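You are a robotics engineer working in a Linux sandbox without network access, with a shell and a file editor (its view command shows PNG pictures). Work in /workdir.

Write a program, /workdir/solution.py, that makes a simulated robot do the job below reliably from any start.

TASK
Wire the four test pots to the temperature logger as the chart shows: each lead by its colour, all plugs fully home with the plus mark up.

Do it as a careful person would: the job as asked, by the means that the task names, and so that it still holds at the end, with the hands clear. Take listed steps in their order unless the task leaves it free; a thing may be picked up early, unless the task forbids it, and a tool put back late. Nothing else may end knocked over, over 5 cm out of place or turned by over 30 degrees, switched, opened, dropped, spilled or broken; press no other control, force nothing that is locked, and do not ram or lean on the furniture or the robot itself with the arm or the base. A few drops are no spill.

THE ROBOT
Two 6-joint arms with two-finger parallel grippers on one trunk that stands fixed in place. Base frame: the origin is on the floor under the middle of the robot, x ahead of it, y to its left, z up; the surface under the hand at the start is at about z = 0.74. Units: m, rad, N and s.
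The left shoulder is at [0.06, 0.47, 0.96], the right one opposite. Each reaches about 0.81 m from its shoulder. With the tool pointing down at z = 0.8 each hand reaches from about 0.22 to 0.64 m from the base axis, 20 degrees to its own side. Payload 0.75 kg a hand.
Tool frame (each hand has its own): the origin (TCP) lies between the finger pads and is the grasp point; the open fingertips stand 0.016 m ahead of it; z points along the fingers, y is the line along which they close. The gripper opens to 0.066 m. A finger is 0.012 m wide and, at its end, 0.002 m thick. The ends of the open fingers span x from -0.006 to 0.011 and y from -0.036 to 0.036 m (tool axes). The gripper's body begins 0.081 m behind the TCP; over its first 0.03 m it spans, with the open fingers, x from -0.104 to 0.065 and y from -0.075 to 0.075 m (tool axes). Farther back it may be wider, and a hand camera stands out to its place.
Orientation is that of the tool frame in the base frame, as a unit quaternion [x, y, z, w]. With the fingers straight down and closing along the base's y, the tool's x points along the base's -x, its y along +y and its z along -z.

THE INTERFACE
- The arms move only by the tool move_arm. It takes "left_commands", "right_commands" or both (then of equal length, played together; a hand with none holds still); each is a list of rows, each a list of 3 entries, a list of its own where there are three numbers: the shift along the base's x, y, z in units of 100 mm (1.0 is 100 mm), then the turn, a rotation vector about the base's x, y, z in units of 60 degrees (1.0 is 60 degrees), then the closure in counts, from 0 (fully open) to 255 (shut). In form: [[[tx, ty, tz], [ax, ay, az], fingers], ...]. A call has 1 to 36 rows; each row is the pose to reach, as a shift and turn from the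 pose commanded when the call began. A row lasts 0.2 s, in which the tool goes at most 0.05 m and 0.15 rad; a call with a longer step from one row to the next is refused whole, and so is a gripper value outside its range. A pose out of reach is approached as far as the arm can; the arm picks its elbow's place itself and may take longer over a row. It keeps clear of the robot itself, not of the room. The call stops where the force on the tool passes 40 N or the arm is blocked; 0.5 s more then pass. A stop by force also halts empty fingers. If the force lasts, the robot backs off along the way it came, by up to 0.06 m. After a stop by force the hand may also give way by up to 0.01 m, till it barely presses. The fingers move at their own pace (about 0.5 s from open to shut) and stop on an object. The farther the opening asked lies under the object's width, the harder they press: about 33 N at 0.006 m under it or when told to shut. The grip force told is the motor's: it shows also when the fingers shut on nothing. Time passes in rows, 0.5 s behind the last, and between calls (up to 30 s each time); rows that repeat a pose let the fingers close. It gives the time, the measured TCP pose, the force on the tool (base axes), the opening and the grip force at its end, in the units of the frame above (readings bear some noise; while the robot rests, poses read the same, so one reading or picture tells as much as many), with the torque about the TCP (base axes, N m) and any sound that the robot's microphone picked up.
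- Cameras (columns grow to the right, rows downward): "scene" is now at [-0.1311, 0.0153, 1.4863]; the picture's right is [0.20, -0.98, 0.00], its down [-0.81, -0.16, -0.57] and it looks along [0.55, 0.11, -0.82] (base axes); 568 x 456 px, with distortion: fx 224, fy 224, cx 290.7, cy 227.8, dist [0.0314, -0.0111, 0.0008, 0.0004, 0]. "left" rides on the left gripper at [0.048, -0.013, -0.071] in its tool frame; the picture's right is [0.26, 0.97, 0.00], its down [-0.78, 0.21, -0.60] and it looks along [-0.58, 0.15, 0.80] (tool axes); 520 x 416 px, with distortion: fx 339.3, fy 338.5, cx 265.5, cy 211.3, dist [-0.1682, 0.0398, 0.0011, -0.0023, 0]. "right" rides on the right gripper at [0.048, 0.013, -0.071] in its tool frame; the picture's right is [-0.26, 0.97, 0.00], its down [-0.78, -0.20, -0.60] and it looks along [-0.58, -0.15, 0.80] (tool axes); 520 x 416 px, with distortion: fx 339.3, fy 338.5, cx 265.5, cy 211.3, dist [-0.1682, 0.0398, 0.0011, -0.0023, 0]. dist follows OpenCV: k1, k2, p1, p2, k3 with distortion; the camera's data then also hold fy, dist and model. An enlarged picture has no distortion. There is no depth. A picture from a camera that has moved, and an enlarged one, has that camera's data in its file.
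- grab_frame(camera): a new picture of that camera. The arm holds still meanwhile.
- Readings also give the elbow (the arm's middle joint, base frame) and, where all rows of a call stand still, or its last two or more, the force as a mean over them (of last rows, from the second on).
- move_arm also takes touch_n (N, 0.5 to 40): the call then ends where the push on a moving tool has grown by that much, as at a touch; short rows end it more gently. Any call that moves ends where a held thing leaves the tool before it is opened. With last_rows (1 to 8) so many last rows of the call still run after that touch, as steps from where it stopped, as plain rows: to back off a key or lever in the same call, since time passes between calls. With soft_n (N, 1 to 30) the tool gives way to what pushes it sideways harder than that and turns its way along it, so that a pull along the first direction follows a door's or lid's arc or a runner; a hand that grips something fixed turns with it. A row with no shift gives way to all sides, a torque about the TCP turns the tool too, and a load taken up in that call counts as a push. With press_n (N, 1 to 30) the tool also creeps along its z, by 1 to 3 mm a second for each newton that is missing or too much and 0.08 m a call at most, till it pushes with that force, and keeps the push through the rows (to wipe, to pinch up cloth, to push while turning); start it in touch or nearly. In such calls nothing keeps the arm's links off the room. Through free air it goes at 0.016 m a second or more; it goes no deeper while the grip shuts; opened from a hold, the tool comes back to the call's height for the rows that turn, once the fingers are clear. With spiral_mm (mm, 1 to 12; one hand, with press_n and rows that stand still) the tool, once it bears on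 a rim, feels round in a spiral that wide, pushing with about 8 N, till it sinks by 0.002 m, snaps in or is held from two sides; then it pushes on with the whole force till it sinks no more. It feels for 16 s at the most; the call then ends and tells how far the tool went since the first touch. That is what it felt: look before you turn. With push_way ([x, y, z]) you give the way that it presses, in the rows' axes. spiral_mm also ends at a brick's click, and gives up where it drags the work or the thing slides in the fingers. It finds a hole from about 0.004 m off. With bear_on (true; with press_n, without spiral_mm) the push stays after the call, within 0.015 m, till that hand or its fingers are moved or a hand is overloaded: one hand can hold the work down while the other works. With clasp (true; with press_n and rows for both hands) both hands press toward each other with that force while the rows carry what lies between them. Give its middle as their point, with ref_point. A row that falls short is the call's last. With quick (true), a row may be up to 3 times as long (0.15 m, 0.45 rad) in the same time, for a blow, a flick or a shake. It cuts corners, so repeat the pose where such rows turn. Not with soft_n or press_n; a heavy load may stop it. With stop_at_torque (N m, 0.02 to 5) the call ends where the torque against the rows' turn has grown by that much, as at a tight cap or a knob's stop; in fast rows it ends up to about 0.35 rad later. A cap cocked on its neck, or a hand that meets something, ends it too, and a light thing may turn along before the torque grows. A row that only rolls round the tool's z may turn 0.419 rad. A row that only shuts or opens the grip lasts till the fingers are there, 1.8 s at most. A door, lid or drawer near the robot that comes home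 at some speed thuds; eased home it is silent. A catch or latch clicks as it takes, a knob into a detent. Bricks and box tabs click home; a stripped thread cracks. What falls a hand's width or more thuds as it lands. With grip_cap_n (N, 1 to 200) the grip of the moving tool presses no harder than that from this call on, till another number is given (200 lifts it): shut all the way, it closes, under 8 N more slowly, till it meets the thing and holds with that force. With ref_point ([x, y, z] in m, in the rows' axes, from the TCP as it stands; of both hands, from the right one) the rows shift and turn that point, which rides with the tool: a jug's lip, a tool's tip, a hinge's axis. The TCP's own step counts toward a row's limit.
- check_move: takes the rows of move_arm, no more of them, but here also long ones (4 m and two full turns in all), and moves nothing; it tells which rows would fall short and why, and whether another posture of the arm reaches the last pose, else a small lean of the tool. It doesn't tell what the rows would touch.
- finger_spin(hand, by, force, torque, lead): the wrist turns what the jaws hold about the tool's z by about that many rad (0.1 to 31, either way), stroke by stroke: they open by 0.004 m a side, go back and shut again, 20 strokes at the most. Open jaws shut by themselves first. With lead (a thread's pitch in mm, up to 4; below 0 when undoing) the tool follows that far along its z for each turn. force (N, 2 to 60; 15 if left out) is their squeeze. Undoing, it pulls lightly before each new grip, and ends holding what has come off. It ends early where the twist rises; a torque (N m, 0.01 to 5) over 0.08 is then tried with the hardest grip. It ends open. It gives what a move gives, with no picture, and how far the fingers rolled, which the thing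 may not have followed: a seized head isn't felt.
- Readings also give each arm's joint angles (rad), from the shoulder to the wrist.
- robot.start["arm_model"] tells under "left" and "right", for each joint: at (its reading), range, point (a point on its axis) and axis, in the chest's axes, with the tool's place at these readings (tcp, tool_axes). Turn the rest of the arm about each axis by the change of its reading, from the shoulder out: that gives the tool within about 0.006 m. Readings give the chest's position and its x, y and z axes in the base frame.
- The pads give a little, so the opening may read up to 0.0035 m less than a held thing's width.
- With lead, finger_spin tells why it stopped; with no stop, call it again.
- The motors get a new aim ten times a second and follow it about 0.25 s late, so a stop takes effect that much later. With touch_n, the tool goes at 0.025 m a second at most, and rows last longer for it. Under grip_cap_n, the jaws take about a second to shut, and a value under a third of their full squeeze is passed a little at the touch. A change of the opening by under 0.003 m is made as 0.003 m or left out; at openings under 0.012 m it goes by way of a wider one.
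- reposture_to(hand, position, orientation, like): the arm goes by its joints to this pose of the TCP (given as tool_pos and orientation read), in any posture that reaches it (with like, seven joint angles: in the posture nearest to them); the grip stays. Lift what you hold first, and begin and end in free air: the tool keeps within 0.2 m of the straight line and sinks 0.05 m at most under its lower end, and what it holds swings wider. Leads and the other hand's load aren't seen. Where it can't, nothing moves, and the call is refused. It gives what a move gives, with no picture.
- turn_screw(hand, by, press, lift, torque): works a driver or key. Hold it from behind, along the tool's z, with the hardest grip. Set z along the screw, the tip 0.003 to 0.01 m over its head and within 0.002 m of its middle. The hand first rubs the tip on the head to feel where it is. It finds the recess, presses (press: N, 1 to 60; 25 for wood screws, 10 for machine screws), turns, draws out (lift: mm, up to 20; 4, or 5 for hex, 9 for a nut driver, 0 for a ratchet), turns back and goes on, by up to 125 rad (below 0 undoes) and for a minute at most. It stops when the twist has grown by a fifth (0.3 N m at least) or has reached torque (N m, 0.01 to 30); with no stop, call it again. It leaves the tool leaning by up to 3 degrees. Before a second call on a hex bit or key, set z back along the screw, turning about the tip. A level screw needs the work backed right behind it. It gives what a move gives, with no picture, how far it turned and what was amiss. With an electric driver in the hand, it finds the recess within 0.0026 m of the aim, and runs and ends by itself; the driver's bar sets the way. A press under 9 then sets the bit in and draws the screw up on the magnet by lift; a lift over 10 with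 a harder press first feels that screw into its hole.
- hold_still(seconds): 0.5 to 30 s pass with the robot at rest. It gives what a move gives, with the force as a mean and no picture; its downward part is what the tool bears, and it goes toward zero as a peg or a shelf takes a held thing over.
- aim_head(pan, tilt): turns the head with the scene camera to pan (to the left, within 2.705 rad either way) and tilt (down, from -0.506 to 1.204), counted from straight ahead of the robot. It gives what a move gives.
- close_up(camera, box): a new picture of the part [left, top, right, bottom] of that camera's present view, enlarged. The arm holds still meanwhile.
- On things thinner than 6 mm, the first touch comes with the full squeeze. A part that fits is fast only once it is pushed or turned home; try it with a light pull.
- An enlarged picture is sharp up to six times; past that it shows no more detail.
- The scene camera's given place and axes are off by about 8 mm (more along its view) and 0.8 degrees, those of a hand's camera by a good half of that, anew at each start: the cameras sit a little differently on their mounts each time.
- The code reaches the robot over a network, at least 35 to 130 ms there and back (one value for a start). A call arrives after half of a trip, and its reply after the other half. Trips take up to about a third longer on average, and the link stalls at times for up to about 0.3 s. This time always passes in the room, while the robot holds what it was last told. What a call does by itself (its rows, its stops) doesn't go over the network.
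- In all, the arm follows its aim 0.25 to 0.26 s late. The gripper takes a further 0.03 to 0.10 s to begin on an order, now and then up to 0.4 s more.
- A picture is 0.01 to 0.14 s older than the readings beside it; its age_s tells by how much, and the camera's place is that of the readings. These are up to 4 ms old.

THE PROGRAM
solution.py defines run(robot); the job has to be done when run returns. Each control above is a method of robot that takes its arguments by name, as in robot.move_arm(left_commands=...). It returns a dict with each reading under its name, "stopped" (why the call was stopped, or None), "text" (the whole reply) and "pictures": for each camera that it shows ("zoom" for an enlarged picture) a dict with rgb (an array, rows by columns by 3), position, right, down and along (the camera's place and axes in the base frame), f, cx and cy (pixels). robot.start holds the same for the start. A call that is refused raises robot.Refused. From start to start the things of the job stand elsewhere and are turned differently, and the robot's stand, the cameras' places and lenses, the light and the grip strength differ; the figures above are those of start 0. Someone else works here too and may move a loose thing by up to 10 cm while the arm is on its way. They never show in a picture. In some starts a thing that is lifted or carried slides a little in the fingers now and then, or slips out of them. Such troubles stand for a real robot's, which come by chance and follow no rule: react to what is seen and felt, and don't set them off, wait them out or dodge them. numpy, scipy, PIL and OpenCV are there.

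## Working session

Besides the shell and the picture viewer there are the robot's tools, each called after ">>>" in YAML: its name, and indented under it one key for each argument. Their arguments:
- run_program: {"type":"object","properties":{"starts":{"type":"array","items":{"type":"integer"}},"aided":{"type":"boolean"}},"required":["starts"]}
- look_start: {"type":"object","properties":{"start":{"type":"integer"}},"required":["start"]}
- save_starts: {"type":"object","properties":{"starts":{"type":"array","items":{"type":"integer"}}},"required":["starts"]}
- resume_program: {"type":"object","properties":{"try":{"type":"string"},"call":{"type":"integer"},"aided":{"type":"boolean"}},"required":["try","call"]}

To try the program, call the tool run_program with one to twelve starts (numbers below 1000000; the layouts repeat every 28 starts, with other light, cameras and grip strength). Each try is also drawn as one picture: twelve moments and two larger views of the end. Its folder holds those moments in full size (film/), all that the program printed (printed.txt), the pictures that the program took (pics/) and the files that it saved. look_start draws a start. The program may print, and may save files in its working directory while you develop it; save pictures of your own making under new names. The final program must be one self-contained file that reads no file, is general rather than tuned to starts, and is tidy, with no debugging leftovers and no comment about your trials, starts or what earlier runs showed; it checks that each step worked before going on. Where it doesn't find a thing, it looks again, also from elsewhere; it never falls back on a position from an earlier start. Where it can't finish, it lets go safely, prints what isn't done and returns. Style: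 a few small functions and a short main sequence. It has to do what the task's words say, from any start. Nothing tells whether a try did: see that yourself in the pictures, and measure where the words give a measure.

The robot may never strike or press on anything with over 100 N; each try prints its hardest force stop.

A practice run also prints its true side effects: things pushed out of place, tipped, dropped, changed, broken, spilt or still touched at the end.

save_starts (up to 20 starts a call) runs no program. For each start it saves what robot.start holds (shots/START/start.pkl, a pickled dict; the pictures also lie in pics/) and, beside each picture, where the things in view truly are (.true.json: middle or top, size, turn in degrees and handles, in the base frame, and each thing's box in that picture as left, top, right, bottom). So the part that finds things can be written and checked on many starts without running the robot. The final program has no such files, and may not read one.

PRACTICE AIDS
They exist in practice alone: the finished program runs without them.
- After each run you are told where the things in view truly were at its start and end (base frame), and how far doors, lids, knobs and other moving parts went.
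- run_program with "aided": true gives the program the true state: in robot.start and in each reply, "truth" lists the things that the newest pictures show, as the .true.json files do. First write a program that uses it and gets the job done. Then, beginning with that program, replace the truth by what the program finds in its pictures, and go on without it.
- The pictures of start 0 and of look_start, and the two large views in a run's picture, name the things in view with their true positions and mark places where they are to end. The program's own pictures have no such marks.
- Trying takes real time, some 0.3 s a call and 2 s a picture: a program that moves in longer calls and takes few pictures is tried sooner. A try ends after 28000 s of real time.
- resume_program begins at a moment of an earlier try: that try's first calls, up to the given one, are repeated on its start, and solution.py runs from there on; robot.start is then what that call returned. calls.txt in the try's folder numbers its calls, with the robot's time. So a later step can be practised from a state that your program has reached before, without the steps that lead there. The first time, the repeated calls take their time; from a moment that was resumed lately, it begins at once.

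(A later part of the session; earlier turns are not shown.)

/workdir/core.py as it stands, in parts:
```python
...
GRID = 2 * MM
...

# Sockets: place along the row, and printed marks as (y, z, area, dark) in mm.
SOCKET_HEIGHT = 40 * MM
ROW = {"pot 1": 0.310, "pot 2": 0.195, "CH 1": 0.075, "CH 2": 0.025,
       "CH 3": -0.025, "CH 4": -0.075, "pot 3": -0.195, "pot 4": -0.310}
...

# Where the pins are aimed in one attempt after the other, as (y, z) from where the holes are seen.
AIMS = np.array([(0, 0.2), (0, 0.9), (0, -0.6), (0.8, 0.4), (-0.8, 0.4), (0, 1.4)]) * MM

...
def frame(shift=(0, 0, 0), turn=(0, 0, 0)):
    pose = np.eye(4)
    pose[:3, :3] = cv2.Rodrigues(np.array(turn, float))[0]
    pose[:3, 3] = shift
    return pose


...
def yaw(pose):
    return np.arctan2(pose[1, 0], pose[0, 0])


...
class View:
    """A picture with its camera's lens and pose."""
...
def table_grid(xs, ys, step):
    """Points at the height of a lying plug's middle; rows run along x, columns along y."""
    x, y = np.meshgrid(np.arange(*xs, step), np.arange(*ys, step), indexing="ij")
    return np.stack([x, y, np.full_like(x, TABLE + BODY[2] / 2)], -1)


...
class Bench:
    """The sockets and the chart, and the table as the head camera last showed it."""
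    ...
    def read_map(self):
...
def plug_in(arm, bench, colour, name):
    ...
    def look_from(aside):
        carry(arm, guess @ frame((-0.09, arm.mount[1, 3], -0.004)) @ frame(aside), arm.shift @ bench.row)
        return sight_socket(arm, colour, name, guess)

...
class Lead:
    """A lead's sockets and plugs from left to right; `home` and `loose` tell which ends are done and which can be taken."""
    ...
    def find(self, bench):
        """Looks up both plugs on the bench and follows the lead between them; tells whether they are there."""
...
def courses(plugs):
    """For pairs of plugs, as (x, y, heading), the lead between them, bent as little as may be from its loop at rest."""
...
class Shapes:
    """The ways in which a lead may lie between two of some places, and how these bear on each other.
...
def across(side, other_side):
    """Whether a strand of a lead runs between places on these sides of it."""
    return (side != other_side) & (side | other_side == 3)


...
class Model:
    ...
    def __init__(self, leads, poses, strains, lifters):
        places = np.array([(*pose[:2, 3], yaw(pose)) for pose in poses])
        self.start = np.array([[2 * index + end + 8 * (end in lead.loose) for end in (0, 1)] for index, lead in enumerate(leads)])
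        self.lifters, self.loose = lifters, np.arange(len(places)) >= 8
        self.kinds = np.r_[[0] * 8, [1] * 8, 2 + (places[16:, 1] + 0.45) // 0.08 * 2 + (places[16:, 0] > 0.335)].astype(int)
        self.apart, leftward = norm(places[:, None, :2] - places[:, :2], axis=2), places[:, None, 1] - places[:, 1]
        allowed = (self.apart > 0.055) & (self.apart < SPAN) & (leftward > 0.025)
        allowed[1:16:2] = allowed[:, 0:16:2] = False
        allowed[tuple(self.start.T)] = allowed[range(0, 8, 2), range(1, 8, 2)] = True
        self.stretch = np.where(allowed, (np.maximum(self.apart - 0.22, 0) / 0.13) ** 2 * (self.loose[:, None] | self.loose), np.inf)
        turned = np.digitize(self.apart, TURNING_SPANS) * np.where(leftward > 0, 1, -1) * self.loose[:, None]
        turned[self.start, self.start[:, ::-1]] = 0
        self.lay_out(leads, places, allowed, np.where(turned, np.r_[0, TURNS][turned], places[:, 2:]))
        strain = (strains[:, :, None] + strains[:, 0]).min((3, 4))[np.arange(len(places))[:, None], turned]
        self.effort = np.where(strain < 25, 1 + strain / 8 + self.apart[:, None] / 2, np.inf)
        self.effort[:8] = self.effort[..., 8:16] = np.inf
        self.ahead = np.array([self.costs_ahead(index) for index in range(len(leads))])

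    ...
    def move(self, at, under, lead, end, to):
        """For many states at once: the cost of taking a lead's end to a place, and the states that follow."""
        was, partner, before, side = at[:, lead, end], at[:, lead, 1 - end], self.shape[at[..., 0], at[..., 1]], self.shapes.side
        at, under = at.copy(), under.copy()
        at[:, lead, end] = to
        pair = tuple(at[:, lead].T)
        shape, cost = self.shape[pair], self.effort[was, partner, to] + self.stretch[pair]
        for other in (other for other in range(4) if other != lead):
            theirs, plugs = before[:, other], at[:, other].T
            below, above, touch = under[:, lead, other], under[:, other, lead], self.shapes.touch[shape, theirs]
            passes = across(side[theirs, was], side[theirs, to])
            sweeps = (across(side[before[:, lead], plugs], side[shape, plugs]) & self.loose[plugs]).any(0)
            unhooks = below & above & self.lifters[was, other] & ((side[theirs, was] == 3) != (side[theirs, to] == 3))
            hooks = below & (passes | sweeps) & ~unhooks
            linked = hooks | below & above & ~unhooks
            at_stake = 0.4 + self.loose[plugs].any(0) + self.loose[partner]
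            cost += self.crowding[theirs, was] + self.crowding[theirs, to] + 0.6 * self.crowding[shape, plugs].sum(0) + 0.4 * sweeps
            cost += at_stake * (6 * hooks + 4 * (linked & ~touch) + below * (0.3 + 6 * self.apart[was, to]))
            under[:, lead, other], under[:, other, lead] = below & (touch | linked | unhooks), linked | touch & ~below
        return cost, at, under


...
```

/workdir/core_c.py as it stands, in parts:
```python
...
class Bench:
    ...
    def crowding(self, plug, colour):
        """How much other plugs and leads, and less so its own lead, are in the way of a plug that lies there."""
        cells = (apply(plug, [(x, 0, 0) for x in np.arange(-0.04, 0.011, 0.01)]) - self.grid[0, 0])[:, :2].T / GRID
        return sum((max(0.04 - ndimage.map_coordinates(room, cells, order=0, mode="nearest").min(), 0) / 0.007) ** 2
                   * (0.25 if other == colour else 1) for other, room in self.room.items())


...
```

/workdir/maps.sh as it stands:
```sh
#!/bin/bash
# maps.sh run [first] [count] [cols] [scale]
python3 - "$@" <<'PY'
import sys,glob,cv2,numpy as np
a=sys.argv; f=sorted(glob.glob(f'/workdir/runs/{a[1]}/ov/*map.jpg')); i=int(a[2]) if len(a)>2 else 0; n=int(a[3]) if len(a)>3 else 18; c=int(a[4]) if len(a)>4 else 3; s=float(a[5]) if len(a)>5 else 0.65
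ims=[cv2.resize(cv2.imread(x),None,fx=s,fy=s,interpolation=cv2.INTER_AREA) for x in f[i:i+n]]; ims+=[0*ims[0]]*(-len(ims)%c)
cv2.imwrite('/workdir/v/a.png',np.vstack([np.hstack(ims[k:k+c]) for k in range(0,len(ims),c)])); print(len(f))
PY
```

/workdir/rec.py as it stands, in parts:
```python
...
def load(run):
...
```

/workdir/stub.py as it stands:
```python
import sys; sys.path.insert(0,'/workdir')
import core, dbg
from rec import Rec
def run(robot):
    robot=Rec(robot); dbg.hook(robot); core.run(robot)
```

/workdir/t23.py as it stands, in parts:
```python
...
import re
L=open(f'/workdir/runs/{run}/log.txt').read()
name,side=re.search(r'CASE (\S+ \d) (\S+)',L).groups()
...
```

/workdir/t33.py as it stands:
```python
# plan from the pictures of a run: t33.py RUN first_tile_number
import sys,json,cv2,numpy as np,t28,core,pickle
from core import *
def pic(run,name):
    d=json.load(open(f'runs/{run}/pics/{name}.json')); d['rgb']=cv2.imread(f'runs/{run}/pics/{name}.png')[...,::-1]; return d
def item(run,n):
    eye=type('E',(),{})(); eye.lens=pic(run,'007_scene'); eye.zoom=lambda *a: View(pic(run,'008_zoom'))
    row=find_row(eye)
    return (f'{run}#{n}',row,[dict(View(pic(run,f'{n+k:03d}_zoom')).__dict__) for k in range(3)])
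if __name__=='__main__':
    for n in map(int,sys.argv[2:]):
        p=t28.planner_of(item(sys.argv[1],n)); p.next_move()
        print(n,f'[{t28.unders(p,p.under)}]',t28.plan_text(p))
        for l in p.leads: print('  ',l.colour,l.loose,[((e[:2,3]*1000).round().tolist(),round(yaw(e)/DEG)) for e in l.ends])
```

```bash
cd /workdir; cat > t34.py <<'E'
# how far foreign loose plugs get shoved by a move
import sys,re,pickle,glob,numpy as np,t28,core
from core import *
def state(item):
    tag,row,tiles=item
    b=Bench.__new__(Bench); b.row=row; b.chart=t28.CHART; b.tiles=[]
    for t in tiles:
        v=View.__new__(View); v.__dict__.update(t); b.tiles.append(v)
    b.sockets={n:row@frame((0,y,0)) for n,y in ROW.items()}
    b.grid=table_grid((0.18,row[0,3]+0.06),(-0.6,0.7),GRID); b.read_map()
    L={c:Lead(b,c) for c in b.chart}
    for l in L.values(): l.home={0,1}; l.find(b)
    return L
def pl(l): return np.array([(*e[:2,3],yaw(e)) for e in l.ends])
out=[]
for run in sys.argv[1:]:
    S=pickle.load(open(f'runs/{run}/surveys.pkl','rb'))
    moves={int(m[0]):(m[1],m[2]) for m in re.findall(r'#(\d+) MOVE (\w+) (\w+ \d)',open(f'runs/{run}/log.txt').read())}
    states=[state(s) for s in S]
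    for k in range(len(S)-1):
        if S[k][0] not in moves: continue
        c,name=moves[S[k][0]]; A,B=states[k],states[k+1]; e=A[c].names.index(name)
        a,b=pl(A[c]),pl(B[c]); plugs=np.array([a,b]); lines=courses(plugs)
        if A[c].line is not None: lines[0]=A[c].line
        for o in A:
            for end in A[o].loose:
                if o==c and end==e or end not in B[o].loose: continue
                p,q=pl(A[o])[end],pl(B[o])[end]; sh=Shapes(plugs,lines,p[None])
                out.append((run,S[k][0],c,e,o,end,b[e]-a[e],p,q-p,sh.room[:,0],sh.side[:,0]))
pickle.dump(out,open(f'shove_{sys.argv[1]}.pkl','wb'))
E
(python3 t34.py 026_start58 026_start59 026_start62 026_start65 026_start68 026_start69 &  python3 t34.py 027_start82 027_start86 027_start87 027_start93 027_start94 027_start97; wait)
cat > t35.py <<'E'
import pickle,glob,numpy as np
from core import across
O=[o for f in glob.glob('shove_*.pkl') for o in pickle.load(open(f,'rb'))]
print(len(O))
for run,n,c,e,o,end,mv,p,d,room,side in O:
    big=np.hypot(*d[:2])>0.012
    near=room.min()<0.02 or across(*side)
    if o!=c and (big or near and mv[0]<-0.03) or o==c and d[0]<-0.025:
        print(run[4:],n,c[0]+'LR'[e],'mv',(mv[:2]*100).round().astype(int),o[0]+'LR'[end],'at',(p[:2]*100).round().astype(int),'shoved',(d[:2]*100).round(1),round(d[2]*57.3),'room',(room*100).round(1),side,'SW' if across(*side) else '')
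E
python3 t35.py
```

```text
745
start58 60 gL mv [-7 18] pR at [ 46 -13] shoved [-0.3 -0.8] -20 room [11.2  8.5] [2 3] SW
start59 20 oR mv [ -8 -13] yL at [51 29] shoved [-0.2 -0.2] 0 room [7.2 7.8] [1 3] SW
start59 121 yR mv [-13  11] oR at [41 26] shoved [-0.2 -0.1] -10 room [3.1 5.4] [3 1] SW
start59 328 yR mv [ 15 -32] oR at [32 21] shoved [ 5.6 -8.6] -30 room [3.9 8.4] [1 0] 
start62 159 oR mv [-12 -25] yL at [43 17] shoved [0. 0.] 0 room [4.8 5.9] [1 3] SW
start62 159 oR mv [-12 -25] oL at [46 29] shoved [-5.2 -2.3] 80 room [-0.9  3.5] [2 2] 
start62 318 gL mv [-5 31] gR at [ 43 -37] shoved [-4.8  4.6] -90 room [-0.9  5.4] [1 1] 
start65 79 oR mv [ -4 -28] yR at [40 16] shoved [-0.2 -0.2] -10 room [10.1  9.6] [1 3] SW
start65 79 oR mv [ -4 -28] oL at [43 44] shoved [-4.7  0.5] 60 room [-0.9  1.2] [3 2] SW
start65 137 oL mv [ -6 -35] yR at [40 16] shoved [0. 0.] 0 room [9.3 9.6] [3 2] SW
start65 296 gL mv [-9 28] gR at [ 50 -33] shoved [-5.8  3.3] -90 room [-0.9  5.2] [3 1] SW
start68 20 oR mv [ -4 -13] yL at [38 17] shoved [0. 0.] 0 room [8.6 4.8] [1 3] SW
start68 335 oR mv [  4 -14] oL at [35 35] shoved [-3.  -1.6] 50 room [-0.9  0.1] [3 2] SW
start82 77 oR mv [-16 -31] yL at [48 12] shoved [0. 0.] 0 room [22.9 15.6] [1 3] SW
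start82 77 oR mv [-16 -31] oL at [45 41] shoved [-6.6 -4.7] 90 room [-0.9  6.8] [3 2] SW
start82 155 pR mv [ 11 -13] gL at [ 39 -27] shoved [1.8 0.1] 10 room [6.4 3.4] [1 3] SW
start82 250 pL mv [-4 11] gR at [ 39 -34] shoved [0.  0.2] 0 room [1.4 4.5] [1 1] 
start82 426 gL mv [ 1 28] gR at [ 39 -34] shoved [-3.1  0.9] -60 room [-0.9  0.4] [1 1] 
start86 391 oR mv [  0 -26] oL at [38 34] shoved [-4.5 -3.1] 80 room [-0.9  3.4] [2 2] 
start87 168 oR mv [ -8 -12] yL at [50 29] shoved [-0.2 -0.2] 0 room [7.3 7.6] [1 3] SW
start87 187 yR mv [  3 -21] oR at [39 26] shoved [ 0.6 -2.3] -10 room [3.9 2. ] [3 2] SW
start87 227 yL mv [ -5 -12] oR at [40 24] shoved [-0.7 -1.5] -10 room [1.6 6.4] [3 2] SW
start87 265 oR mv [ -8 -24] yL at [44 18] shoved [0. 0.] 0 room [ 5.6 12.8] [1 3] SW
start93 118 yL mv [-6 14] oR at [44 35] shoved [-0.3 -0.3] -10 room [10.7  6.9] [2 3] SW
start93 156 oL mv [ -7 -15] yL at [34 37] shoved [0. 0.] 0 room [3.7 6.5] [3 2] SW
start93 175 oR mv [ -8 -20] yR at [39 15] shoved [0.  0.2] 0 room [ 5.3 10.4] [1 3] SW
start94 58 yL mv [10 19] pL at [37  8] shoved [-0.   7.7] 40 room [2.9 5.7] [3 1] SW
start94 198 pR mv [ 10 -23] gL at [ 36 -11] shoved [ 1.2 -1.8] 0 room [5.9 4.2] [1 0] 
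start97 39 yR mv [ 12 -18] oR at [33 26] shoved [ 0.6 -5. ] -30 room [3.4 4.6] [3 2] SW
start97 78 gL mv [-8 12] pR at [ 44 -19] shoved [0.  0.2] 0 room [6.2 8.7] [2 3] SW
```

```bash
cd /workdir; python3 - <<'E'
s=open('core.py').read()
def rep(a,b):
    global s
    assert s.count(a)==1,(s.count(a),a); s=s.replace(a,b)
rep('''            cost += self.crowding[theirs, was] + self.crowding[theirs, to] + 0.6 * self.crowding[shape, plugs].sum(0) + 0.4 * sweeps
''','''            nears, leaves = self.crowding[shape, plugs].sum(0), self.crowding[before[:, lead], plugs].sum(0)
            cost += self.crowding[theirs, was] + self.crowding[theirs, to] + 0.6 * nears + 0.4 * sweeps
            cost += 15 * self.edgeward[was, to] * (nears + leaves + sweeps)
''')
rep('''        allowed = (self.apart > 0.055)''','''        self.edgeward = np.maximum(places[:, :1] - np.minimum(places[:, 0], places[0, 0] - STAND_OFF), 0)
        allowed = (self.apart > 0.055)''')
rep("frame((-0.09, arm.mount[1, 3], -0.004))","frame((-STAND_OFF, arm.mount[1, 3], -0.004))")
rep('''# Where the pins are aimed in one attempt after the other, as (y, z) from where the holes are seen.
''','''# From how far a socket is first looked at, and where the pins are aimed in one attempt after the other, as (y, z).
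STAND_OFF = 0.09
''')
open('core.py','w').write(s)
E
(python3 t28.py 1 6 10 16 17 > o1.txt & python3 t28.py 18 20 21 27 26 >o2.txt; wait); cat o1.txt o2.txt; python3 t33.py 028_start29 22 | head -1
```

```text
L1 [] n14 c27.1 gL>31,-22(5.9) yR>* yL>* pL>36,-0 pL>* gL>31,2 gR>45,-8 gL>* oR>31,-2(3.3) gR>* pR>* oL>31,10 oR>* oL>* 4+10s
L6 [o<y] n17 c22.8 yR>* oR>31,26 oL>36,36 yL>* pL>40,-2 pL>* gL>40,-30 pR>* gL>31,-6 gR>36,-12 gL>36,16 gR>* gL>* oR>31,2 oL>31,10 oR>* oL>* 3+11s
L10 [y<p,p<y] pL n23 c48.0 oR>36,20 oL>36,28 gL>31,-22 gR>40,-26 pR>40,-14(3.1) oR>36,-8(3.6) oL>45,-4 oR>* pL>36,8(7.9) oL>45,-8 yL>* oL>45,-4 pR>45,-12 oL>* yR>45,16 pL>* gR>40,-30 pR>*(4.1) gL>36,4 gR>31,-2 yR>* gL>* gR>* 3+20s
L16 [] n17 c24.4 pL>45,-0 pR>45,-16 pL>* pR>* yR>* oR>31,22 gL>31,-6 gR>36,-12 yL>* gL>36,16 gR>* oL>36,32 gL>* oR>31,2 oL>31,10 oR>* oL>* 3+12s
L17 [y<p,p<y] yR n17 c31.1 pL>* pR>40,-6(3.0) oR>36,36 yR>*(5.2) yL>* gL>31,-18 pR>* oR>31,18 oL>36,24 oR>36,-4 oL>* oR>* gL>31,-6 gR>31,-14 gL>36,20 gR>* gL>* 3+12s
L18 [y<o,y<p,o<y] yL n14 c35.1 pL>*(4.9) pR>* yL>31,30(5.4) oR>36,-4(5.8) oL>45,-0 oR>* oL>* gL>31,-6 gR>31,-14 yL>* yR>* gL>36,20 gR>* gL>* 3+12s
L20 [p<g] n16 c22.5 yR>* oR>31,26 gL>36,-28 yL>* pL>40,-2 pL>* pR>* gL>31,-6 gR>36,-12 gL>36,16 gR>* gL>* oR>31,2 oL>31,10 oR>* oL>* 3+11s
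L21 [] n15 c24.8 yR>* oR>31,22 yL>* pL>*(4.4) oL>36,32 gL>45,-4 gL>31,2 gR>45,-4 gL>* gR>* pR>* oR>31,2 oL>31,10 oR>* oL>* 3+12s
L27 [y<o,p<y] n19 c31.1 oL>36,44 oR>31,38 gL>36,-4 gR>45,-8 yL>*(3.2) yR>45,20 pL>* gR>31,-10 pR>* yR>* oR>31,22 oL>36,32 gL>36,16 gR>* gL>* oR>31,2 oL>31,10 oR>* oL>* 3+15s
L26 [g<p,p<g] pR n16 c48.4 oL>36,40 yR>* oR>31,2(6.7) yL>* oL>45,8 pR>*(7.6) oR>* oL>* gL>31,-30 pL>36,4(11.8) pL>* gL>31,-6 gR>31,-14 gL>36,20 gR>* gL>* 3+20s
22 [] c25.4 yR>* yL>* gL>36,4(7.2) gR>45,-4 gL>* gR>* pL>36,-4 pL>* pR>* oR>31,2 oL>31,10 oR>* oL>*
```

```bash
cd /workdir; python3 - <<'E'
s=open('core.py').read()
def rep(a,b):
    global s
    assert s.count(a)==1,(s.count(a),a); s=s.replace(a,b)
old=s[s.index("            nears, leaves = "):s.index("            cost += at_stake")]
rep(old,'''            nears, leaves = self.crowding[shape, plugs], self.crowding[before[:, lead], plugs]
            shove = np.clip(back + SAFE_FROM_EDGE - self.xs[plugs], 0, back)
            cost += self.crowding[theirs, was] + self.crowding[theirs, to] + 0.4 * sweeps
            cost += (0.6 * nears + 20 * shove * (nears + leaves + sweeps)).sum(0)
''')
rep('''        self.edgeward = np.maximum(places[:, :1] - np.minimum(places[:, 0], places[0, 0] - STAND_OFF), 0)
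''','')
rep("self.lifters, self.loose = lifters, np.arange(len(places)) >= 8","self.lifters, self.xs, self.loose = lifters, places[:, 0], np.arange(len(places)) >= 8")
rep('''        for other in (other for other in range(4) if other != lead):
''','''        back = np.maximum(self.xs[was] - np.minimum(self.xs[to], self.xs[0] - STAND_OFF), 0)
        for other in (other for other in range(4) if other != lead):
''')
rep('''# Sockets: place along''','''# Nearer to the robot than this, a loose plug must not be shoved on toward the table's edge.
SAFE_FROM_EDGE = 0.34

# Sockets: place along''')
open('core.py','w').write(s)
E
(python3 t28.py 1 6 10 16 17 0 > o1.txt & python3 t28.py 18 20 21 27 26 >o2.txt; wait); cat o1.txt o2.txt; python3 t33.py 028_start29 22 | head -1
```

```text
L1 [] n14 c26.4 yR>* yL>* gL>31,2(6.8) gR>45,-4 gL>* pL>36,-4 oR>31,26 gR>* pL>* pR>* oR>31,2 oL>31,10 oR>* oL>* 3+12s
L6 [o<y] n17 c22.8 yR>* oR>31,26 oL>36,36 yL>* pL>40,-2 pL>* gL>40,-30 pR>* gL>31,-6 gR>36,-12 gL>36,16 gR>* gL>* oR>31,2 oL>31,10 oR>* oL>* 3+12s
L10 [y<p,p<y] pL n17 c31.8 pL>36,8(6.2) oR>31,22 yR>*(5.2) yL>* pL>* gL>31,-14 pR>* oL>36,32 gL>31,-2 gR>36,-8 gL>36,16 gR>* gL>* oR>31,2 oL>31,10 oR>* oL>* 3+13s
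L16 [] n17 c23.3 yR>* oR>31,22 yL>* pL>40,-2 pR>45,-16 pL>* pR>* oL>36,32 gL>31,-6 gR>36,-12 gL>36,16 gR>* gL>* oR>31,2 oL>31,10 oR>* oL>* 3+13s
L17 [y<p,p<y] yR n17 c29.9 pL>* gL>36,-0 yR>40,14(4.0) pR>40,6 pR>* oR>36,36 gR>36,-8 yR>* yL>* gL>36,20 gR>* gL>* oR>31,22 oL>31,30 oR>36,-4 oL>* oR>* 4+12s
L0 [y<o] n16 c20.1 pR>36,4 pL>* gL>31,-2 pR>* oR>31,42 gR>36,-8 yR>* yL>* gL>36,20 gR>* gL>* oR>31,22 oL>31,30 oR>36,-4 oL>* oR>* 3+9s
L18 [y<o,y<p,o<y] yL n14 c34.9 pL>*(4.9) pR>* yL>31,30(4.4) oR>36,-4(6.5) oL>45,-0 oR>* oL>* gL>31,-6 gR>31,-14 yL>* yR>* gL>36,20 gR>* gL>* 4+15s
L20 [p<g] n16 c22.2 yR>* oR>31,26 gL>36,-28 yL>* pL>40,-2 pL>* pR>* gL>31,-6 gR>36,-12 gL>36,16 gR>* gL>* oR>31,2 oL>31,10 oR>* oL>* 3+12s
L21 [] n14 c21.6 yR>* oR>31,22 yL>* pL>* gL>31,2 gR>45,-4 gL>* gR>* pR>* oL>36,32 oR>31,2 oL>31,10 oR>* oL>* 3+11s
L27 [y<o,p<y] n19 c31.0 oL>36,44 oR>31,38 gL>36,-4 gR>45,-8 yL>*(3.2) yR>45,20 pL>* gR>31,-10 pR>* yR>* oR>31,22 oL>36,32 gL>36,16 gR>* gL>* oR>31,2 oL>31,10 oR>* oL>* 3+14s
L26 [g<p,p<g] pR n16 c41.4 oL>36,40 yR>* oR>31,2(4.3) yL>* oL>45,8 pR>*(7.6) oR>* oL>* gL>31,-30 pL>36,4(7.4) pL>* gL>31,-6 gR>31,-14 gL>36,20 gR>* gL>* 3+16s
22 [] c24.8 yR>* yL>* gL>31,2(6.8) gR>45,-4 gL>* gR>* pL>36,-4 pL>* pR>* oR>31,2 oL>31,10 oR>* oL>*
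```

```bash
cd /workdir; cp stub.py solution.py
```

```text
(no output)
```

>>> run_program:
  starts: [280,281,284,287,291,296,297,298,301,304,305,307]

```text
start 280: the program ran to its end; ended at 784 s after 510 calls; force stops 2, the hardest at 40 N; side effects: none; picture: runs/029_start280/film.png
truly, at the start (base frame, m): yellow lead middle [0.346, 0.286, 0.742]; yellow plug middle [0.456, 0.306, 0.746], turned -98.0 degrees; yellow plug middle [0.446, 0.237, 0.746], turned -98.0 degrees; green lead middle [0.266, -0.255, 0.742]; green plug middle [0.352, -0.184, 0.746], turned -68.0 degrees; green plug middle [0.378, -0.249, 0.746], turned -68.0 degrees; orange lead middle [0.262, 0.395, 0.743]; orange plug middle [0.344, 0.465, 0.746], turned -60.0 degrees; orange plug middle [0.355, 0.433, 0.746], turned -52.0 degrees; purple lead middle [0.365, 0.081, 0.742]; purple plug middle [0.476, 0.094, 0.746], turned -101.0 degrees; purple plug middle [0.462, 0.026, 0.746], turned -101.0 degrees
truly, at the end (base frame, m): yellow lead middle [0.419, 0.226, 0.754]; yellow plug middle [0.512, 0.391, 0.78], turned -91.0 degrees; yellow plug middle [0.512, 0.056, 0.78], turned -91.0 degrees; green lead middle [0.405, 0.215, 0.755]; green plug middle [0.512, 0.275, 0.78], turned -90.0 degrees; green plug middle [0.511, 0.156, 0.78], turned -91.0 degrees; orange lead middle [0.405, -0.051, 0.756]; orange plug middle [0.512, 0.006, 0.78], turned -91.0 degrees; orange plug middle [0.512, -0.115, 0.78], turned -90.0 degrees; purple lead middle [0.42, -0.06, 0.753]; purple plug middle [0.512, 0.106, 0.78], turned -91.0 degrees; purple plug middle [0.512, -0.23, 0.78], turned -90.0 degrees
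all eight plugs are home

start 281: the program ran to its end; ended at 678 s after 483 calls; force stops 0; side effects: none; picture: runs/029_start281/film.png
truly, at the start (base frame, m): yellow lead middle [0.281, 0.156, 0.742]; yellow plug middle [0.392, 0.154, 0.746], turned -109.0 degrees; yellow plug middle [0.369, 0.088, 0.746], turned -109.0 degrees; green lead middle [0.252, -0.281, 0.742]; green plug middle [0.339, -0.211, 0.746], turned -70.0 degrees; green plug middle [0.364, -0.276, 0.746], turned -70.0 degrees; orange lead middle [0.234, 0.322, 0.74]; orange plug middle [0.34, 0.358, 0.746], turned -89.0 degrees; orange plug middle [0.341, 0.288, 0.746], turned -89.0 degrees; purple lead middle [0.359, -0.112, 0.742]; purple plug middle [0.445, -0.086, 0.746], turned -65.0 degrees; purple plug middle [0.475, -0.15, 0.746], turned -65.0 degrees
truly, at the end (base frame, m): yellow lead middle [0.419, 0.171, 0.754]; yellow plug middle [0.512, 0.34, 0.78], turned -90.0 degrees; yellow plug middle [0.512, 0.005, 0.78], turned -91.0 degrees; green lead middle [0.406, 0.166, 0.755]; green plug middle [0.512, 0.225, 0.78], turned -90.0 degrees; green plug middle [0.512, 0.105, 0.78], turned -90.0 degrees; orange lead middle [0.405, -0.105, 0.756]; orange plug middle [0.512, -0.045, 0.78], turned -90.0 degrees; orange plug middle [0.512, -0.165, 0.78], turned -90.0 degrees; purple lead middle [0.417, -0.106, 0.756]; purple plug middle [0.512, 0.055, 0.78], turned -90.0 degrees; purple plug middle [0.512, -0.28, 0.78], turned -90.0 degrees
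all eight plugs are home

start 284: the program ran to its end; ended at 688 s after 464 calls; force stops 0; side effects: none; picture: runs/029_start284/film.png
truly, at the start (base frame, m): yellow lead middle [0.353, 0.098, 0.743]; yellow plug middle [0.462, 0.12, 0.746], turned -97.0 degrees; yellow plug middle [0.454, 0.05, 0.746], turned -98.0 degrees; green lead middle [0.261, -0.271, 0.742]; green plug middle [0.362, -0.223, 0.746], turned -83.0 degrees; green plug middle [0.37, -0.293, 0.746], turned -83.0 degrees; orange lead middle [0.248, 0.368, 0.742]; orange plug middle [0.359, 0.37, 0.746], turned -107.0 degrees; orange plug middle [0.339, 0.303, 0.746], turned -107.0 degrees; purple lead middle [0.328, -0.051, 0.743]; purple plug middle [0.439, -0.038, 0.746], turned -101.0 degrees; purple plug middle [0.426, -0.106, 0.746], turned -101.0 degrees
truly, at the end (base frame, m): yellow lead middle [0.42, 0.17, 0.754]; yellow plug middle [0.512, 0.34, 0.78], turned -90.0 degrees; yellow plug middle [0.512, 0.005, 0.78], turned -90.0 degrees; green lead middle [0.405, 0.167, 0.755]; green plug middle [0.512, 0.225, 0.78], turned -90.0 degrees; green plug middle [0.512, 0.105, 0.78], turned -90.0 degrees; orange lead middle [0.405, -0.105, 0.756]; orange plug middle [0.512, -0.045, 0.78], turned -90.0 degrees; orange plug middle [0.512, -0.165, 0.78], turned -90.0 degrees; purple lead middle [0.42, -0.11, 0.754]; purple plug middle [0.512, 0.055, 0.78], turned -90.0 degrees; purple plug middle [0.512, -0.28, 0.78], turned -91.0 degrees
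all eight plugs are home

start 287: the program ran to its end; ended at 785 s after 564 calls; force stops 0; side effects: none; picture: runs/029_start287/film.png
truly, at the start (base frame, m): yellow lead middle [0.339, 0.0, 0.743]; yellow plug middle [0.401, 0.092, 0.746], turned -55.0 degrees; yellow plug middle [0.449, 0.039, 0.746], turned -55.0 degrees; green lead middle [0.324, -0.336, 0.742]; green plug middle [0.392, -0.248, 0.746], turned -56.0 degrees; green plug middle [0.431, -0.306, 0.746], turned -56.0 degrees; orange lead middle [0.383, 0.266, 0.742]; orange plug middle [0.459, 0.348, 0.746], turned -61.0 degrees; orange plug middle [0.492, 0.286, 0.746], turned -61.0 degrees; purple lead middle [0.376, -0.104, 0.743]; purple plug middle [0.486, -0.068, 0.746], turned -86.0 degrees; purple plug middle [0.48, -0.135, 0.746], turned -88.0 degrees
truly, at the end (base frame, m): yellow lead middle [0.42, 0.171, 0.754]; yellow plug middle [0.512, 0.34, 0.78], turned -91.0 degrees; yellow plug middle [0.512, 0.005, 0.78], turned -90.0 degrees; green lead middle [0.405, 0.167, 0.756]; green plug middle [0.512, 0.225, 0.78], turned -91.0 degrees; green plug middle [0.512, 0.106, 0.78], turned -91.0 degrees; orange lead middle [0.405, -0.106, 0.756]; orange plug middle [0.512, -0.045, 0.78], turned -90.0 degrees; orange plug middle [0.512, -0.165, 0.78], turned -90.0 degrees; purple lead middle [0.42, -0.109, 0.754]; purple plug middle [0.512, 0.055, 0.78], turned -90.0 degrees; purple plug middle [0.512, -0.28, 0.78], turned -90.0 degrees
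all eight plugs are home

start 291: the program ran to its end; ended at 891 s after 613 calls; force stops 0; side effects: none; picture: runs/029_start291/film.png
truly, at the start (base frame, m): yellow lead middle [0.331, 0.1, 0.745]; yellow plug middle [0.449, 0.112, 0.746], turned -99.0 degrees; yellow plug middle [0.424, 0.044, 0.747], turned -103.0 degrees; green lead middle [0.333, -0.26, 0.742]; green plug middle [0.4, -0.171, 0.746], turned -55.0 degrees; green plug middle [0.44, -0.228, 0.746], turned -55.0 degrees; orange lead middle [0.316, 0.235, 0.742]; orange plug middle [0.405, 0.304, 0.746], turned -71.0 degrees; orange plug middle [0.429, 0.238, 0.746], turned -70.0 degrees; purple lead middle [0.35, -0.047, 0.742]; purple plug middle [0.452, -0.004, 0.746], turned -87.0 degrees; purple plug middle [0.458, -0.074, 0.746], turned -85.0 degrees
truly, at the end (base frame, m): yellow lead middle [0.42, 0.175, 0.754]; yellow plug middle [0.512, 0.341, 0.78], turned -91.0 degrees; yellow plug middle [0.512, 0.005, 0.78], turned -91.0 degrees; green lead middle [0.405, 0.167, 0.756]; green plug middle [0.512, 0.225, 0.78], turned -91.0 degrees; green plug middle [0.512, 0.106, 0.78], turned -91.0 degrees; orange lead middle [0.404, -0.106, 0.756]; orange plug middle [0.512, -0.045, 0.78], turned -90.0 degrees; orange plug middle [0.512, -0.165, 0.78], turned -90.0 degrees; purple lead middle [0.42, -0.11, 0.754]; purple plug middle [0.512, 0.055, 0.78], turned -90.0 degrees; purple plug middle [0.512, -0.28, 0.78], turned -90.0 degrees
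all eight plugs are home

start 296: the program ran to its end; ended at 781 s after 527 calls; force stops 0; side effects: none; picture: runs/029_start296/film.png
truly, at the start (base frame, m): yellow lead middle [0.295, 0.184, 0.742]; yellow plug middle [0.403, 0.209, 0.746], turned -95.0 degrees; yellow plug middle [0.397, 0.14, 0.746], turned -95.0 degrees; green lead middle [0.322, -0.377, 0.742]; green plug middle [0.41, -0.327, 0.746], turned -81.0 degrees; green plug middle [0.443, -0.386, 0.746], turned -80.0 degrees; orange lead middle [0.301, 0.378, 0.742]; orange plug middle [0.404, 0.421, 0.746], turned -86.0 degrees; orange plug middle [0.409, 0.351, 0.746], turned -86.0 degrees; purple lead middle [0.372, -0.219, 0.742]; purple plug middle [0.457, -0.152, 0.746], turned -69.0 degrees; purple plug middle [0.484, -0.214, 0.746], turned -73.0 degrees
truly, at the end (base frame, m): yellow lead middle [0.42, 0.172, 0.754]; yellow plug middle [0.512, 0.341, 0.78], turned -92.0 degrees; yellow plug middle [0.512, 0.005, 0.78], turned -90.0 degrees; green lead middle [0.405, 0.161, 0.755]; green plug middle [0.512, 0.226, 0.78], turned -91.0 degrees; green plug middle [0.512, 0.106, 0.78], turned -91.0 degrees; orange lead middle [0.405, -0.107, 0.756]; orange plug middle [0.512, -0.045, 0.78], turned -90.0 degrees; orange plug middle [0.512, -0.165, 0.78], turned -90.0 degrees; purple lead middle [0.42, -0.111, 0.754]; purple plug middle [0.512, 0.055, 0.78], turned -90.0 degrees; purple plug middle [0.512, -0.28, 0.78], turned -90.0 degrees
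all eight plugs are home

start 297: the program ran to its end; ended at 794 s after 545 calls; force stops 0; side effects: none; picture: runs/029_start297/film.png
truly, at the start (base frame, m): yellow lead middle [0.338, 0.21, 0.743]; yellow plug middle [0.403, 0.3, 0.746], turned -54.0 degrees; yellow plug middle [0.444, 0.243, 0.746], turned -54.0 degrees; green lead middle [0.355, -0.249, 0.742]; green plug middle [0.465, -0.228, 0.746], turned -98.0 degrees; green plug middle [0.455, -0.298, 0.746], turned -98.0 degrees; orange lead middle [0.313, 0.431, 0.742]; orange plug middle [0.424, 0.436, 0.746], turned -106.0 degrees; orange plug middle [0.405, 0.369, 0.746], turned -106.0 degrees; purple lead middle [0.364, 0.142, 0.743]; purple plug middle [0.474, 0.13, 0.746], turned -115.0 degrees; purple plug middle [0.445, 0.066, 0.746], turned -115.0 degrees
truly, at the end (base frame, m): yellow lead middle [0.421, 0.224, 0.754]; yellow plug middle [0.512, 0.391, 0.78], turned -92.0 degrees; yellow plug middle [0.512, 0.055, 0.78], turned -89.0 degrees; green lead middle [0.405, 0.212, 0.755]; green plug middle [0.512, 0.275, 0.78], turned -90.0 degrees; green plug middle [0.511, 0.155, 0.78], turned -90.0 degrees; orange lead middle [0.405, -0.05, 0.756]; orange plug middle [0.512, 0.006, 0.78], turned -92.0 degrees; orange plug middle [0.512, -0.115, 0.78], turned -90.0 degrees; purple lead middle [0.42, -0.06, 0.754]; purple plug middle [0.512, 0.105, 0.78], turned -90.0 degrees; purple plug middle [0.512, -0.23, 0.78], turned -90.0 degrees
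trying again: the fingers did not close on the orange plug's sides
all eight plugs are home

start 298: the program ran to its end; ended at 763 s after 516 calls; force stops 0; side effects: none; picture: runs/029_start298/film.png
truly, at the start (base frame, m): yellow lead middle [0.271, 0.189, 0.743]; yellow plug middle [0.381, 0.204, 0.747], turned -97.0 degrees; yellow plug middle [0.369, 0.137, 0.746], turned -99.0 degrees; green lead middle [0.26, -0.351, 0.742]; green plug middle [0.348, -0.282, 0.746], turned -70.0 degrees; green plug middle [0.371, -0.348, 0.746], turned -70.0 degrees; orange lead middle [0.294, 0.3, 0.743]; orange plug middle [0.4, 0.342, 0.746], turned -88.0 degrees; orange plug middle [0.402, 0.272, 0.746], turned -88.0 degrees; purple lead middle [0.29, 0.065, 0.745]; purple plug middle [0.409, 0.046, 0.746], turned -128.0 degrees; purple plug middle [0.366, -0.009, 0.746], turned -128.0 degrees
truly, at the end (base frame, m): yellow lead middle [0.418, 0.175, 0.761]; yellow plug middle [0.512, 0.34, 0.78], turned -90.0 degrees; yellow plug middle [0.512, 0.005, 0.78], turned -90.0 degrees; green lead middle [0.407, 0.162, 0.755]; green plug middle [0.512, 0.225, 0.78], turned -90.0 degrees; green plug middle [0.512, 0.106, 0.78], turned -90.0 degrees; orange lead middle [0.384, -0.034, 0.749]; orange plug middle [0.417, 0.18, 0.746], turned -15.0 degrees; orange plug middle [0.512, -0.165, 0.78], turned -90.0 degrees; purple lead middle [0.419, -0.115, 0.754]; purple plug middle [0.512, 0.056, 0.78], turned -91.0 degrees; purple plug middle [0.512, -0.28, 0.78], turned -90.0 degrees
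not done: no plug is home in CH 4

start 301: the program ran to its end; ended at 699 s after 490 calls; force stops 0; side effects: none; picture: runs/029_start301/film.png
truly, at the start (base frame, m): yellow lead middle [0.283, 0.165, 0.742]; yellow plug middle [0.391, 0.193, 0.746], turned -94.0 degrees; yellow plug middle [0.387, 0.123, 0.746], turned -94.0 degrees; green lead middle [0.315, -0.264, 0.742]; green plug middle [0.384, -0.177, 0.746], turned -57.0 degrees; green plug middle [0.422, -0.235, 0.746], turned -57.0 degrees; orange lead middle [0.357, 0.379, 0.742]; orange plug middle [0.46, 0.422, 0.746], turned -86.0 degrees; orange plug middle [0.466, 0.352, 0.746], turned -86.0 degrees; purple lead middle [0.358, -0.081, 0.742]; purple plug middle [0.464, -0.049, 0.746], turned -88.0 degrees; purple plug middle [0.467, -0.119, 0.746], turned -88.0 degrees
truly, at the end (base frame, m): yellow lead middle [0.422, 0.173, 0.753]; yellow plug middle [0.512, 0.341, 0.78], turned -91.0 degrees; yellow plug middle [0.512, 0.005, 0.78], turned -90.0 degrees; green lead middle [0.405, 0.167, 0.755]; green plug middle [0.512, 0.225, 0.78], turned -91.0 degrees; green plug middle [0.512, 0.105, 0.78], turned -90.0 degrees; orange lead middle [0.405, -0.105, 0.756]; orange plug middle [0.512, -0.045, 0.78], turned -90.0 degrees; orange plug middle [0.512, -0.165, 0.78], turned -90.0 degrees; purple lead middle [0.419, -0.109, 0.754]; purple plug middle [0.512, 0.056, 0.78], turned -92.0 degrees; purple plug middle [0.511, -0.28, 0.78], turned -89.0 degrees
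all eight plugs are home

start 304: the program ran to its end; ended at 1002 s after 711 calls; force stops 0; side effects: none; picture: runs/029_start304/film.png
truly, at the start (base frame, m): yellow lead middle [0.271, 0.269, 0.742]; yellow plug middle [0.369, 0.321, 0.746], turned -80.0 degrees; yellow plug middle [0.381, 0.253, 0.746], turned -80.0 degrees; green lead middle [0.262, -0.178, 0.742]; green plug middle [0.361, -0.126, 0.746], turned -81.0 degrees; green plug middle [0.372, -0.195, 0.746], turned -81.0 degrees; orange lead middle [0.312, 0.574, 0.742]; orange plug middle [0.418, 0.539, 0.746], turned -127.0 degrees; orange plug middle [0.376, 0.483, 0.746], turned -127.0 degrees; purple lead middle [0.286, 0.097, 0.743]; purple plug middle [0.381, 0.156, 0.746], turned -78.0 degrees; purple plug middle [0.398, 0.088, 0.746], turned -77.0 degrees
truly, at the end (base frame, m): yellow lead middle [0.369, 0.272, 0.754]; yellow plug middle [0.462, 0.44, 0.78], turned -91.0 degrees; yellow plug middle [0.462, 0.106, 0.78], turned -91.0 degrees; green lead middle [0.355, 0.262, 0.755]; green plug middle [0.462, 0.325, 0.78], turned -90.0 degrees; green plug middle [0.462, 0.205, 0.78], turned -91.0 degrees; orange lead middle [0.354, 0.001, 0.756]; orange plug middle [0.462, 0.056, 0.78], turned -91.0 degrees; orange plug middle [0.462, -0.065, 0.78], turned -90.0 degrees; purple lead middle [0.37, -0.01, 0.754]; purple plug middle [0.462, 0.155, 0.78], turned -91.0 degrees; purple plug middle [0.462, -0.18, 0.78], turned -90.0 degrees
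trying again: the fingers did not close on the orange plug's sides
trying again: the fingers did not close on the orange plug's sides
trying again: the fingers did not close on the orange plug's sides
trying again: the fingers did not close on the orange plug's sides
trying again: the orange plug doesn't show its plus mark
all eight plugs are home

start 305: the program ran to its end; ended at 841 s after 561 calls; force stops 0; side effects: none; picture: runs/029_start305/film.png
truly, at the start (base frame, m): yellow lead middle [0.345, 0.065, 0.743]; yellow plug middle [0.452, 0.099, 0.746], turned -90.0 degrees; yellow plug middle [0.451, 0.029, 0.747], turned -90.0 degrees; green lead middle [0.249, -0.315, 0.742]; green plug middle [0.361, -0.313, 0.746], turned -107.0 degrees; green plug middle [0.34, -0.38, 0.746], turned -107.0 degrees; orange lead middle [0.289, 0.262, 0.742]; orange plug middle [0.401, 0.256, 0.746], turned -111.0 degrees; orange plug middle [0.375, 0.191, 0.746], turned -111.0 degrees; purple lead middle [0.349, -0.069, 0.743]; purple plug middle [0.46, -0.073, 0.746], turned -111.0 degrees; purple plug middle [0.436, -0.138, 0.746], turned -111.0 degrees
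truly, at the end (base frame, m): yellow lead middle [0.421, 0.12, 0.754]; yellow plug middle [0.512, 0.29, 0.78], turned -91.0 degrees; yellow plug middle [0.512, -0.046, 0.78], turned -89.0 degrees; green lead middle [0.405, 0.117, 0.755]; green plug middle [0.512, 0.175, 0.78], turned -91.0 degrees; green plug middle [0.512, 0.055, 0.78], turned -91.0 degrees; orange lead middle [0.405, -0.156, 0.756]; orange plug middle [0.512, -0.095, 0.78], turned -90.0 degrees; orange plug middle [0.512, -0.215, 0.78], turned -90.0 degrees; purple lead middle [0.419, -0.163, 0.754]; purple plug middle [0.512, 0.004, 0.78], turned -88.0 degrees; purple plug middle [0.512, -0.33, 0.78], turned -90.0 degrees
trying again: the fingers did not close on the green plug's sides
all eight plugs are home

start 307: the program ran to its end; ended at 707 s after 466 calls; force stops 16, the hardest at 40 N; side effects: none; picture: runs/029_start307/film.png
truly, at the start (base frame, m): yellow lead middle [0.278, 0.213, 0.742]; yellow plug middle [0.387, 0.189, 0.746], turned -121.0 degrees; yellow plug middle [0.351, 0.129, 0.746], turned -121.0 degrees; green lead middle [0.326, -0.31, 0.742]; green plug middle [0.436, -0.291, 0.746], turned -99.0 degrees; green plug middle [0.426, -0.36, 0.746], turned -99.0 degrees; orange lead middle [0.235, 0.335, 0.74]; orange plug middle [0.331, 0.394, 0.746], turned -77.0 degrees; orange plug middle [0.345, 0.324, 0.747], turned -74.0 degrees; purple lead middle [0.333, 0.086, 0.742]; purple plug middle [0.442, 0.062, 0.746], turned -121.0 degrees; purple plug middle [0.406, 0.002, 0.746], turned -121.0 degrees
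truly, at the end (base frame, m): yellow lead middle [0.364, 0.294, 0.749]; yellow plug middle [0.512, 0.34, 0.78], turned -90.0 degrees; yellow plug middle [0.433, 0.209, 0.746], turned -108.0 degrees; green lead middle [0.275, -0.156, 0.742]; green plug middle [0.342, -0.026, 0.746], turned -57.0 degrees; green plug middle [0.398, -0.318, 0.746], turned -158.0 degrees; orange lead middle [0.206, 0.362, 0.733]; orange plug middle [0.331, 0.394, 0.746], turned -78.0 degrees; orange plug middle [0.289, 0.351, 0.746], turned -89.0 degrees; purple lead middle [0.366, -0.018, 0.765]; purple plug middle [0.512, 0.055, 0.78], turned -90.0 degrees; purple plug middle [0.396, 0.014, 0.748], turned 130.0 degrees
trying again: the fingers did not close on the purple plug's sides
trying again: the purple plug did not go into pot 4
trying again: the purple plug doesn't show its plus mark
trying again: the purple plug doesn't show its plus mark
trying again: the purple plug doesn't show its plus mark
trying again: the purple plug doesn't show its plus mark
trying again: the purple plug doesn't show its plus mark
trying again: the purple plug doesn't show its plus mark
trying again: the purple plug doesn't show its plus mark
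not done: no plug is home in CH 3, pot 2, CH 1, CH 4, pot 3, pot 4
```

```bash
cd /workdir; grep -E "PLAN|MOVE|FAILED|MISSING|HEARD" runs/029_start298/log.txt | cut -c1-190; ./maps.sh 029_start298 0 21 3 0.65
```

```text
#20 PLAN [y<o,y<p,o<y] n15 c29.7 pR>44,-16 pL>* pR>* yL>31,30(5.1) oR>44,-4(4.2) oL>40,6 yL>* oR>* oL>* yR>* gL>31,-6 gR>31,-14 gL>35,16 gR>* gL>*
#20 MOVE purple pot 4 from [371. -23.] -40 to [ 440. -160.]
#40 PLAN [y<o,o<y] n14 c28.2 pL>* pR>* yL>31,30(5.1) oR>44,-4(4.2) oL>40,6 oR>* oL>* gL>31,-6 gR>31,-14 yL>* yR>* gL>35,16 gR>* gL>*
#40 MOVE purple CH 2 from [422.  46.] 20 to socket
#80 PLAN [y<o,o<y] n13 c26.9 pR>* yL>31,30(5.1) oR>44,-4(4.2) oL>40,6 oR>* yL>* oL>* gL>31,-6 gR>31,-14 yR>* gL>35,16 gR>* gL>*
#80 MOVE purple pot 4 from [ 437. -165.] -40 to socket
#121 PLAN [y<o,o<y] n12 c24.1 oL>40,34 yL>*(5.5) oR>35,-0 oL>40,6 oR>* oL>* gL>31,-6 gR>31,-14 yR>* gL>35,16 gR>* gL>*
#121 MOVE orange CH 4 from [407. 336.] 0 to [395. 340.]
#141 PLAN [y<o,o<y] n11 c22.4 yL>*(5.6) oR>35,-0 oL>40,6 oR>* oL>* gL>31,-6 gR>31,-14 yR>* gL>35,16 gR>* gL>*
#141 MOVE yellow pot 1 from [391. 197.] -10 to socket
#183 PLAN [y<o,o<y] n10 c67.9 oR>44,28 gL>35,-0 gR>44,-4(3.1) yR>*(13.7) gL>* oR>31,-2(16.8) gR>*(3.0) oL>31,10(10.5) oR>*(10.4) oL>*(3.7)
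#183 MOVE orange pot 3 from [409. 266.] 0 to [440. 280.]
#203 PLAN [y<o,o<y] n10 c63.2 gL>31,-6 gR>35,-12 yR>*(14.0) gL>35,16 gR>* oR>35,-0(16.5) gL>*(3.0) oL>31,10(10.5) oR>*(10.1) oL>*(3.7)
#203 MOVE green pot 2 from [ 360. -278.] 20 to [305. -60.]
#223 PLAN [y<o,o<y] n10 c63.0 gR>35,-12 yR>31,14(3.4) gL>*(4.5) oR>31,26(3.8) gR>* yR>*(20.1) oR>35,-0(4.7) oL>31,10(10.5) oR>*(10.1) oL>*(3.7)
#223 MOVE green CH 1 from [ 371. -349.] -50 to [ 350. -120.]
#243 PLAN [y<o,o<y] n9 c61.7 yR>31,14(3.4) oR>31,26(3.7) gL>*(4.4) gR>* yR>*(20.1) oR>35,-0(4.7) oL>31,10(10.5) oR>*(10.1) oL>*(3.7)
#243 MOVE yellow CH 3 from [379. 125.] -40 to [305. 140.]
#263 PLAN [y<o,o<y] n8 c59.4 oR>31,22(3.9) gL>*(5.4) gR>* yR>*(20.1) oR>35,-0(4.4) oL>31,10(10.5) oR>*(10.1) oL>*(3.7)
#263 MOVE orange pot 3 from [437. 278.] 0 to [305. 220.]
#283 PLAN [y<o,o<y] n7 c56.1 gL>*(5.8) gR>* yR>*(20.2) oR>35,-0(4.4) oL>31,10(10.5) oR>*(10.1) oL>*(3.7)
#283 MOVE green pot 2 from [309. -53.] 30 to socket
#325 PLAN [y<g,y<o,o<y] n8 c17.9 gR>* oR>31,6(5.0) yR>*(3.8) oL>31,18 oR>31,-6 oL>35,-0 oR>* oL>*
#325 MOVE green CH 1 from [318. -51.] -90 to socket
#365 PLAN [y<o,o<y] n5 c15.7 oR>35,4(5.7) yR>*(3.8) oL>31,10 oR>* oL>*
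#365 MOVE orange pot 3 from [307. 213.] -10 to [350.  40.]
#385 PLAN [y<o,o<y] n5 c11.3 yR>*(5.4) oL>31,6 oR>35,-8 oL>* oR>*
#385 MOVE yellow CH 3 from [315. 129.] -40 to socket
#427 PLAN [g<y,o<y,p<y] n5 c30.7 oL>44,20(11.8) oR>35,-0 oR>*(5.2) oL>35,-0(8.4) oL>*(3.3)
#427 MOVE orange CH 4 from [409. 289.] 30 to [440. 200.] hemmed
#447 PLAN [g<y,g<o,o<y,p<y] n4 c20.5 oR>35,-0 oR>*(5.3) oL>35,-0(10.0) oL>*(3.3)
#447 MOVE orange pot 3 from [353.  35.] -30 to [350.  -0.]
#467 PLAN [g<y,g<o,o<y,p<y] n3 c20.6 oR>*(5.5) oL>35,-0(11.8) oL>*(3.3)
#467 MOVE orange pot 3 from [358.  -4.] -20 to socket
#506 MISSING orange
#511 MISSING orange
#516 MISSING orange
18
```

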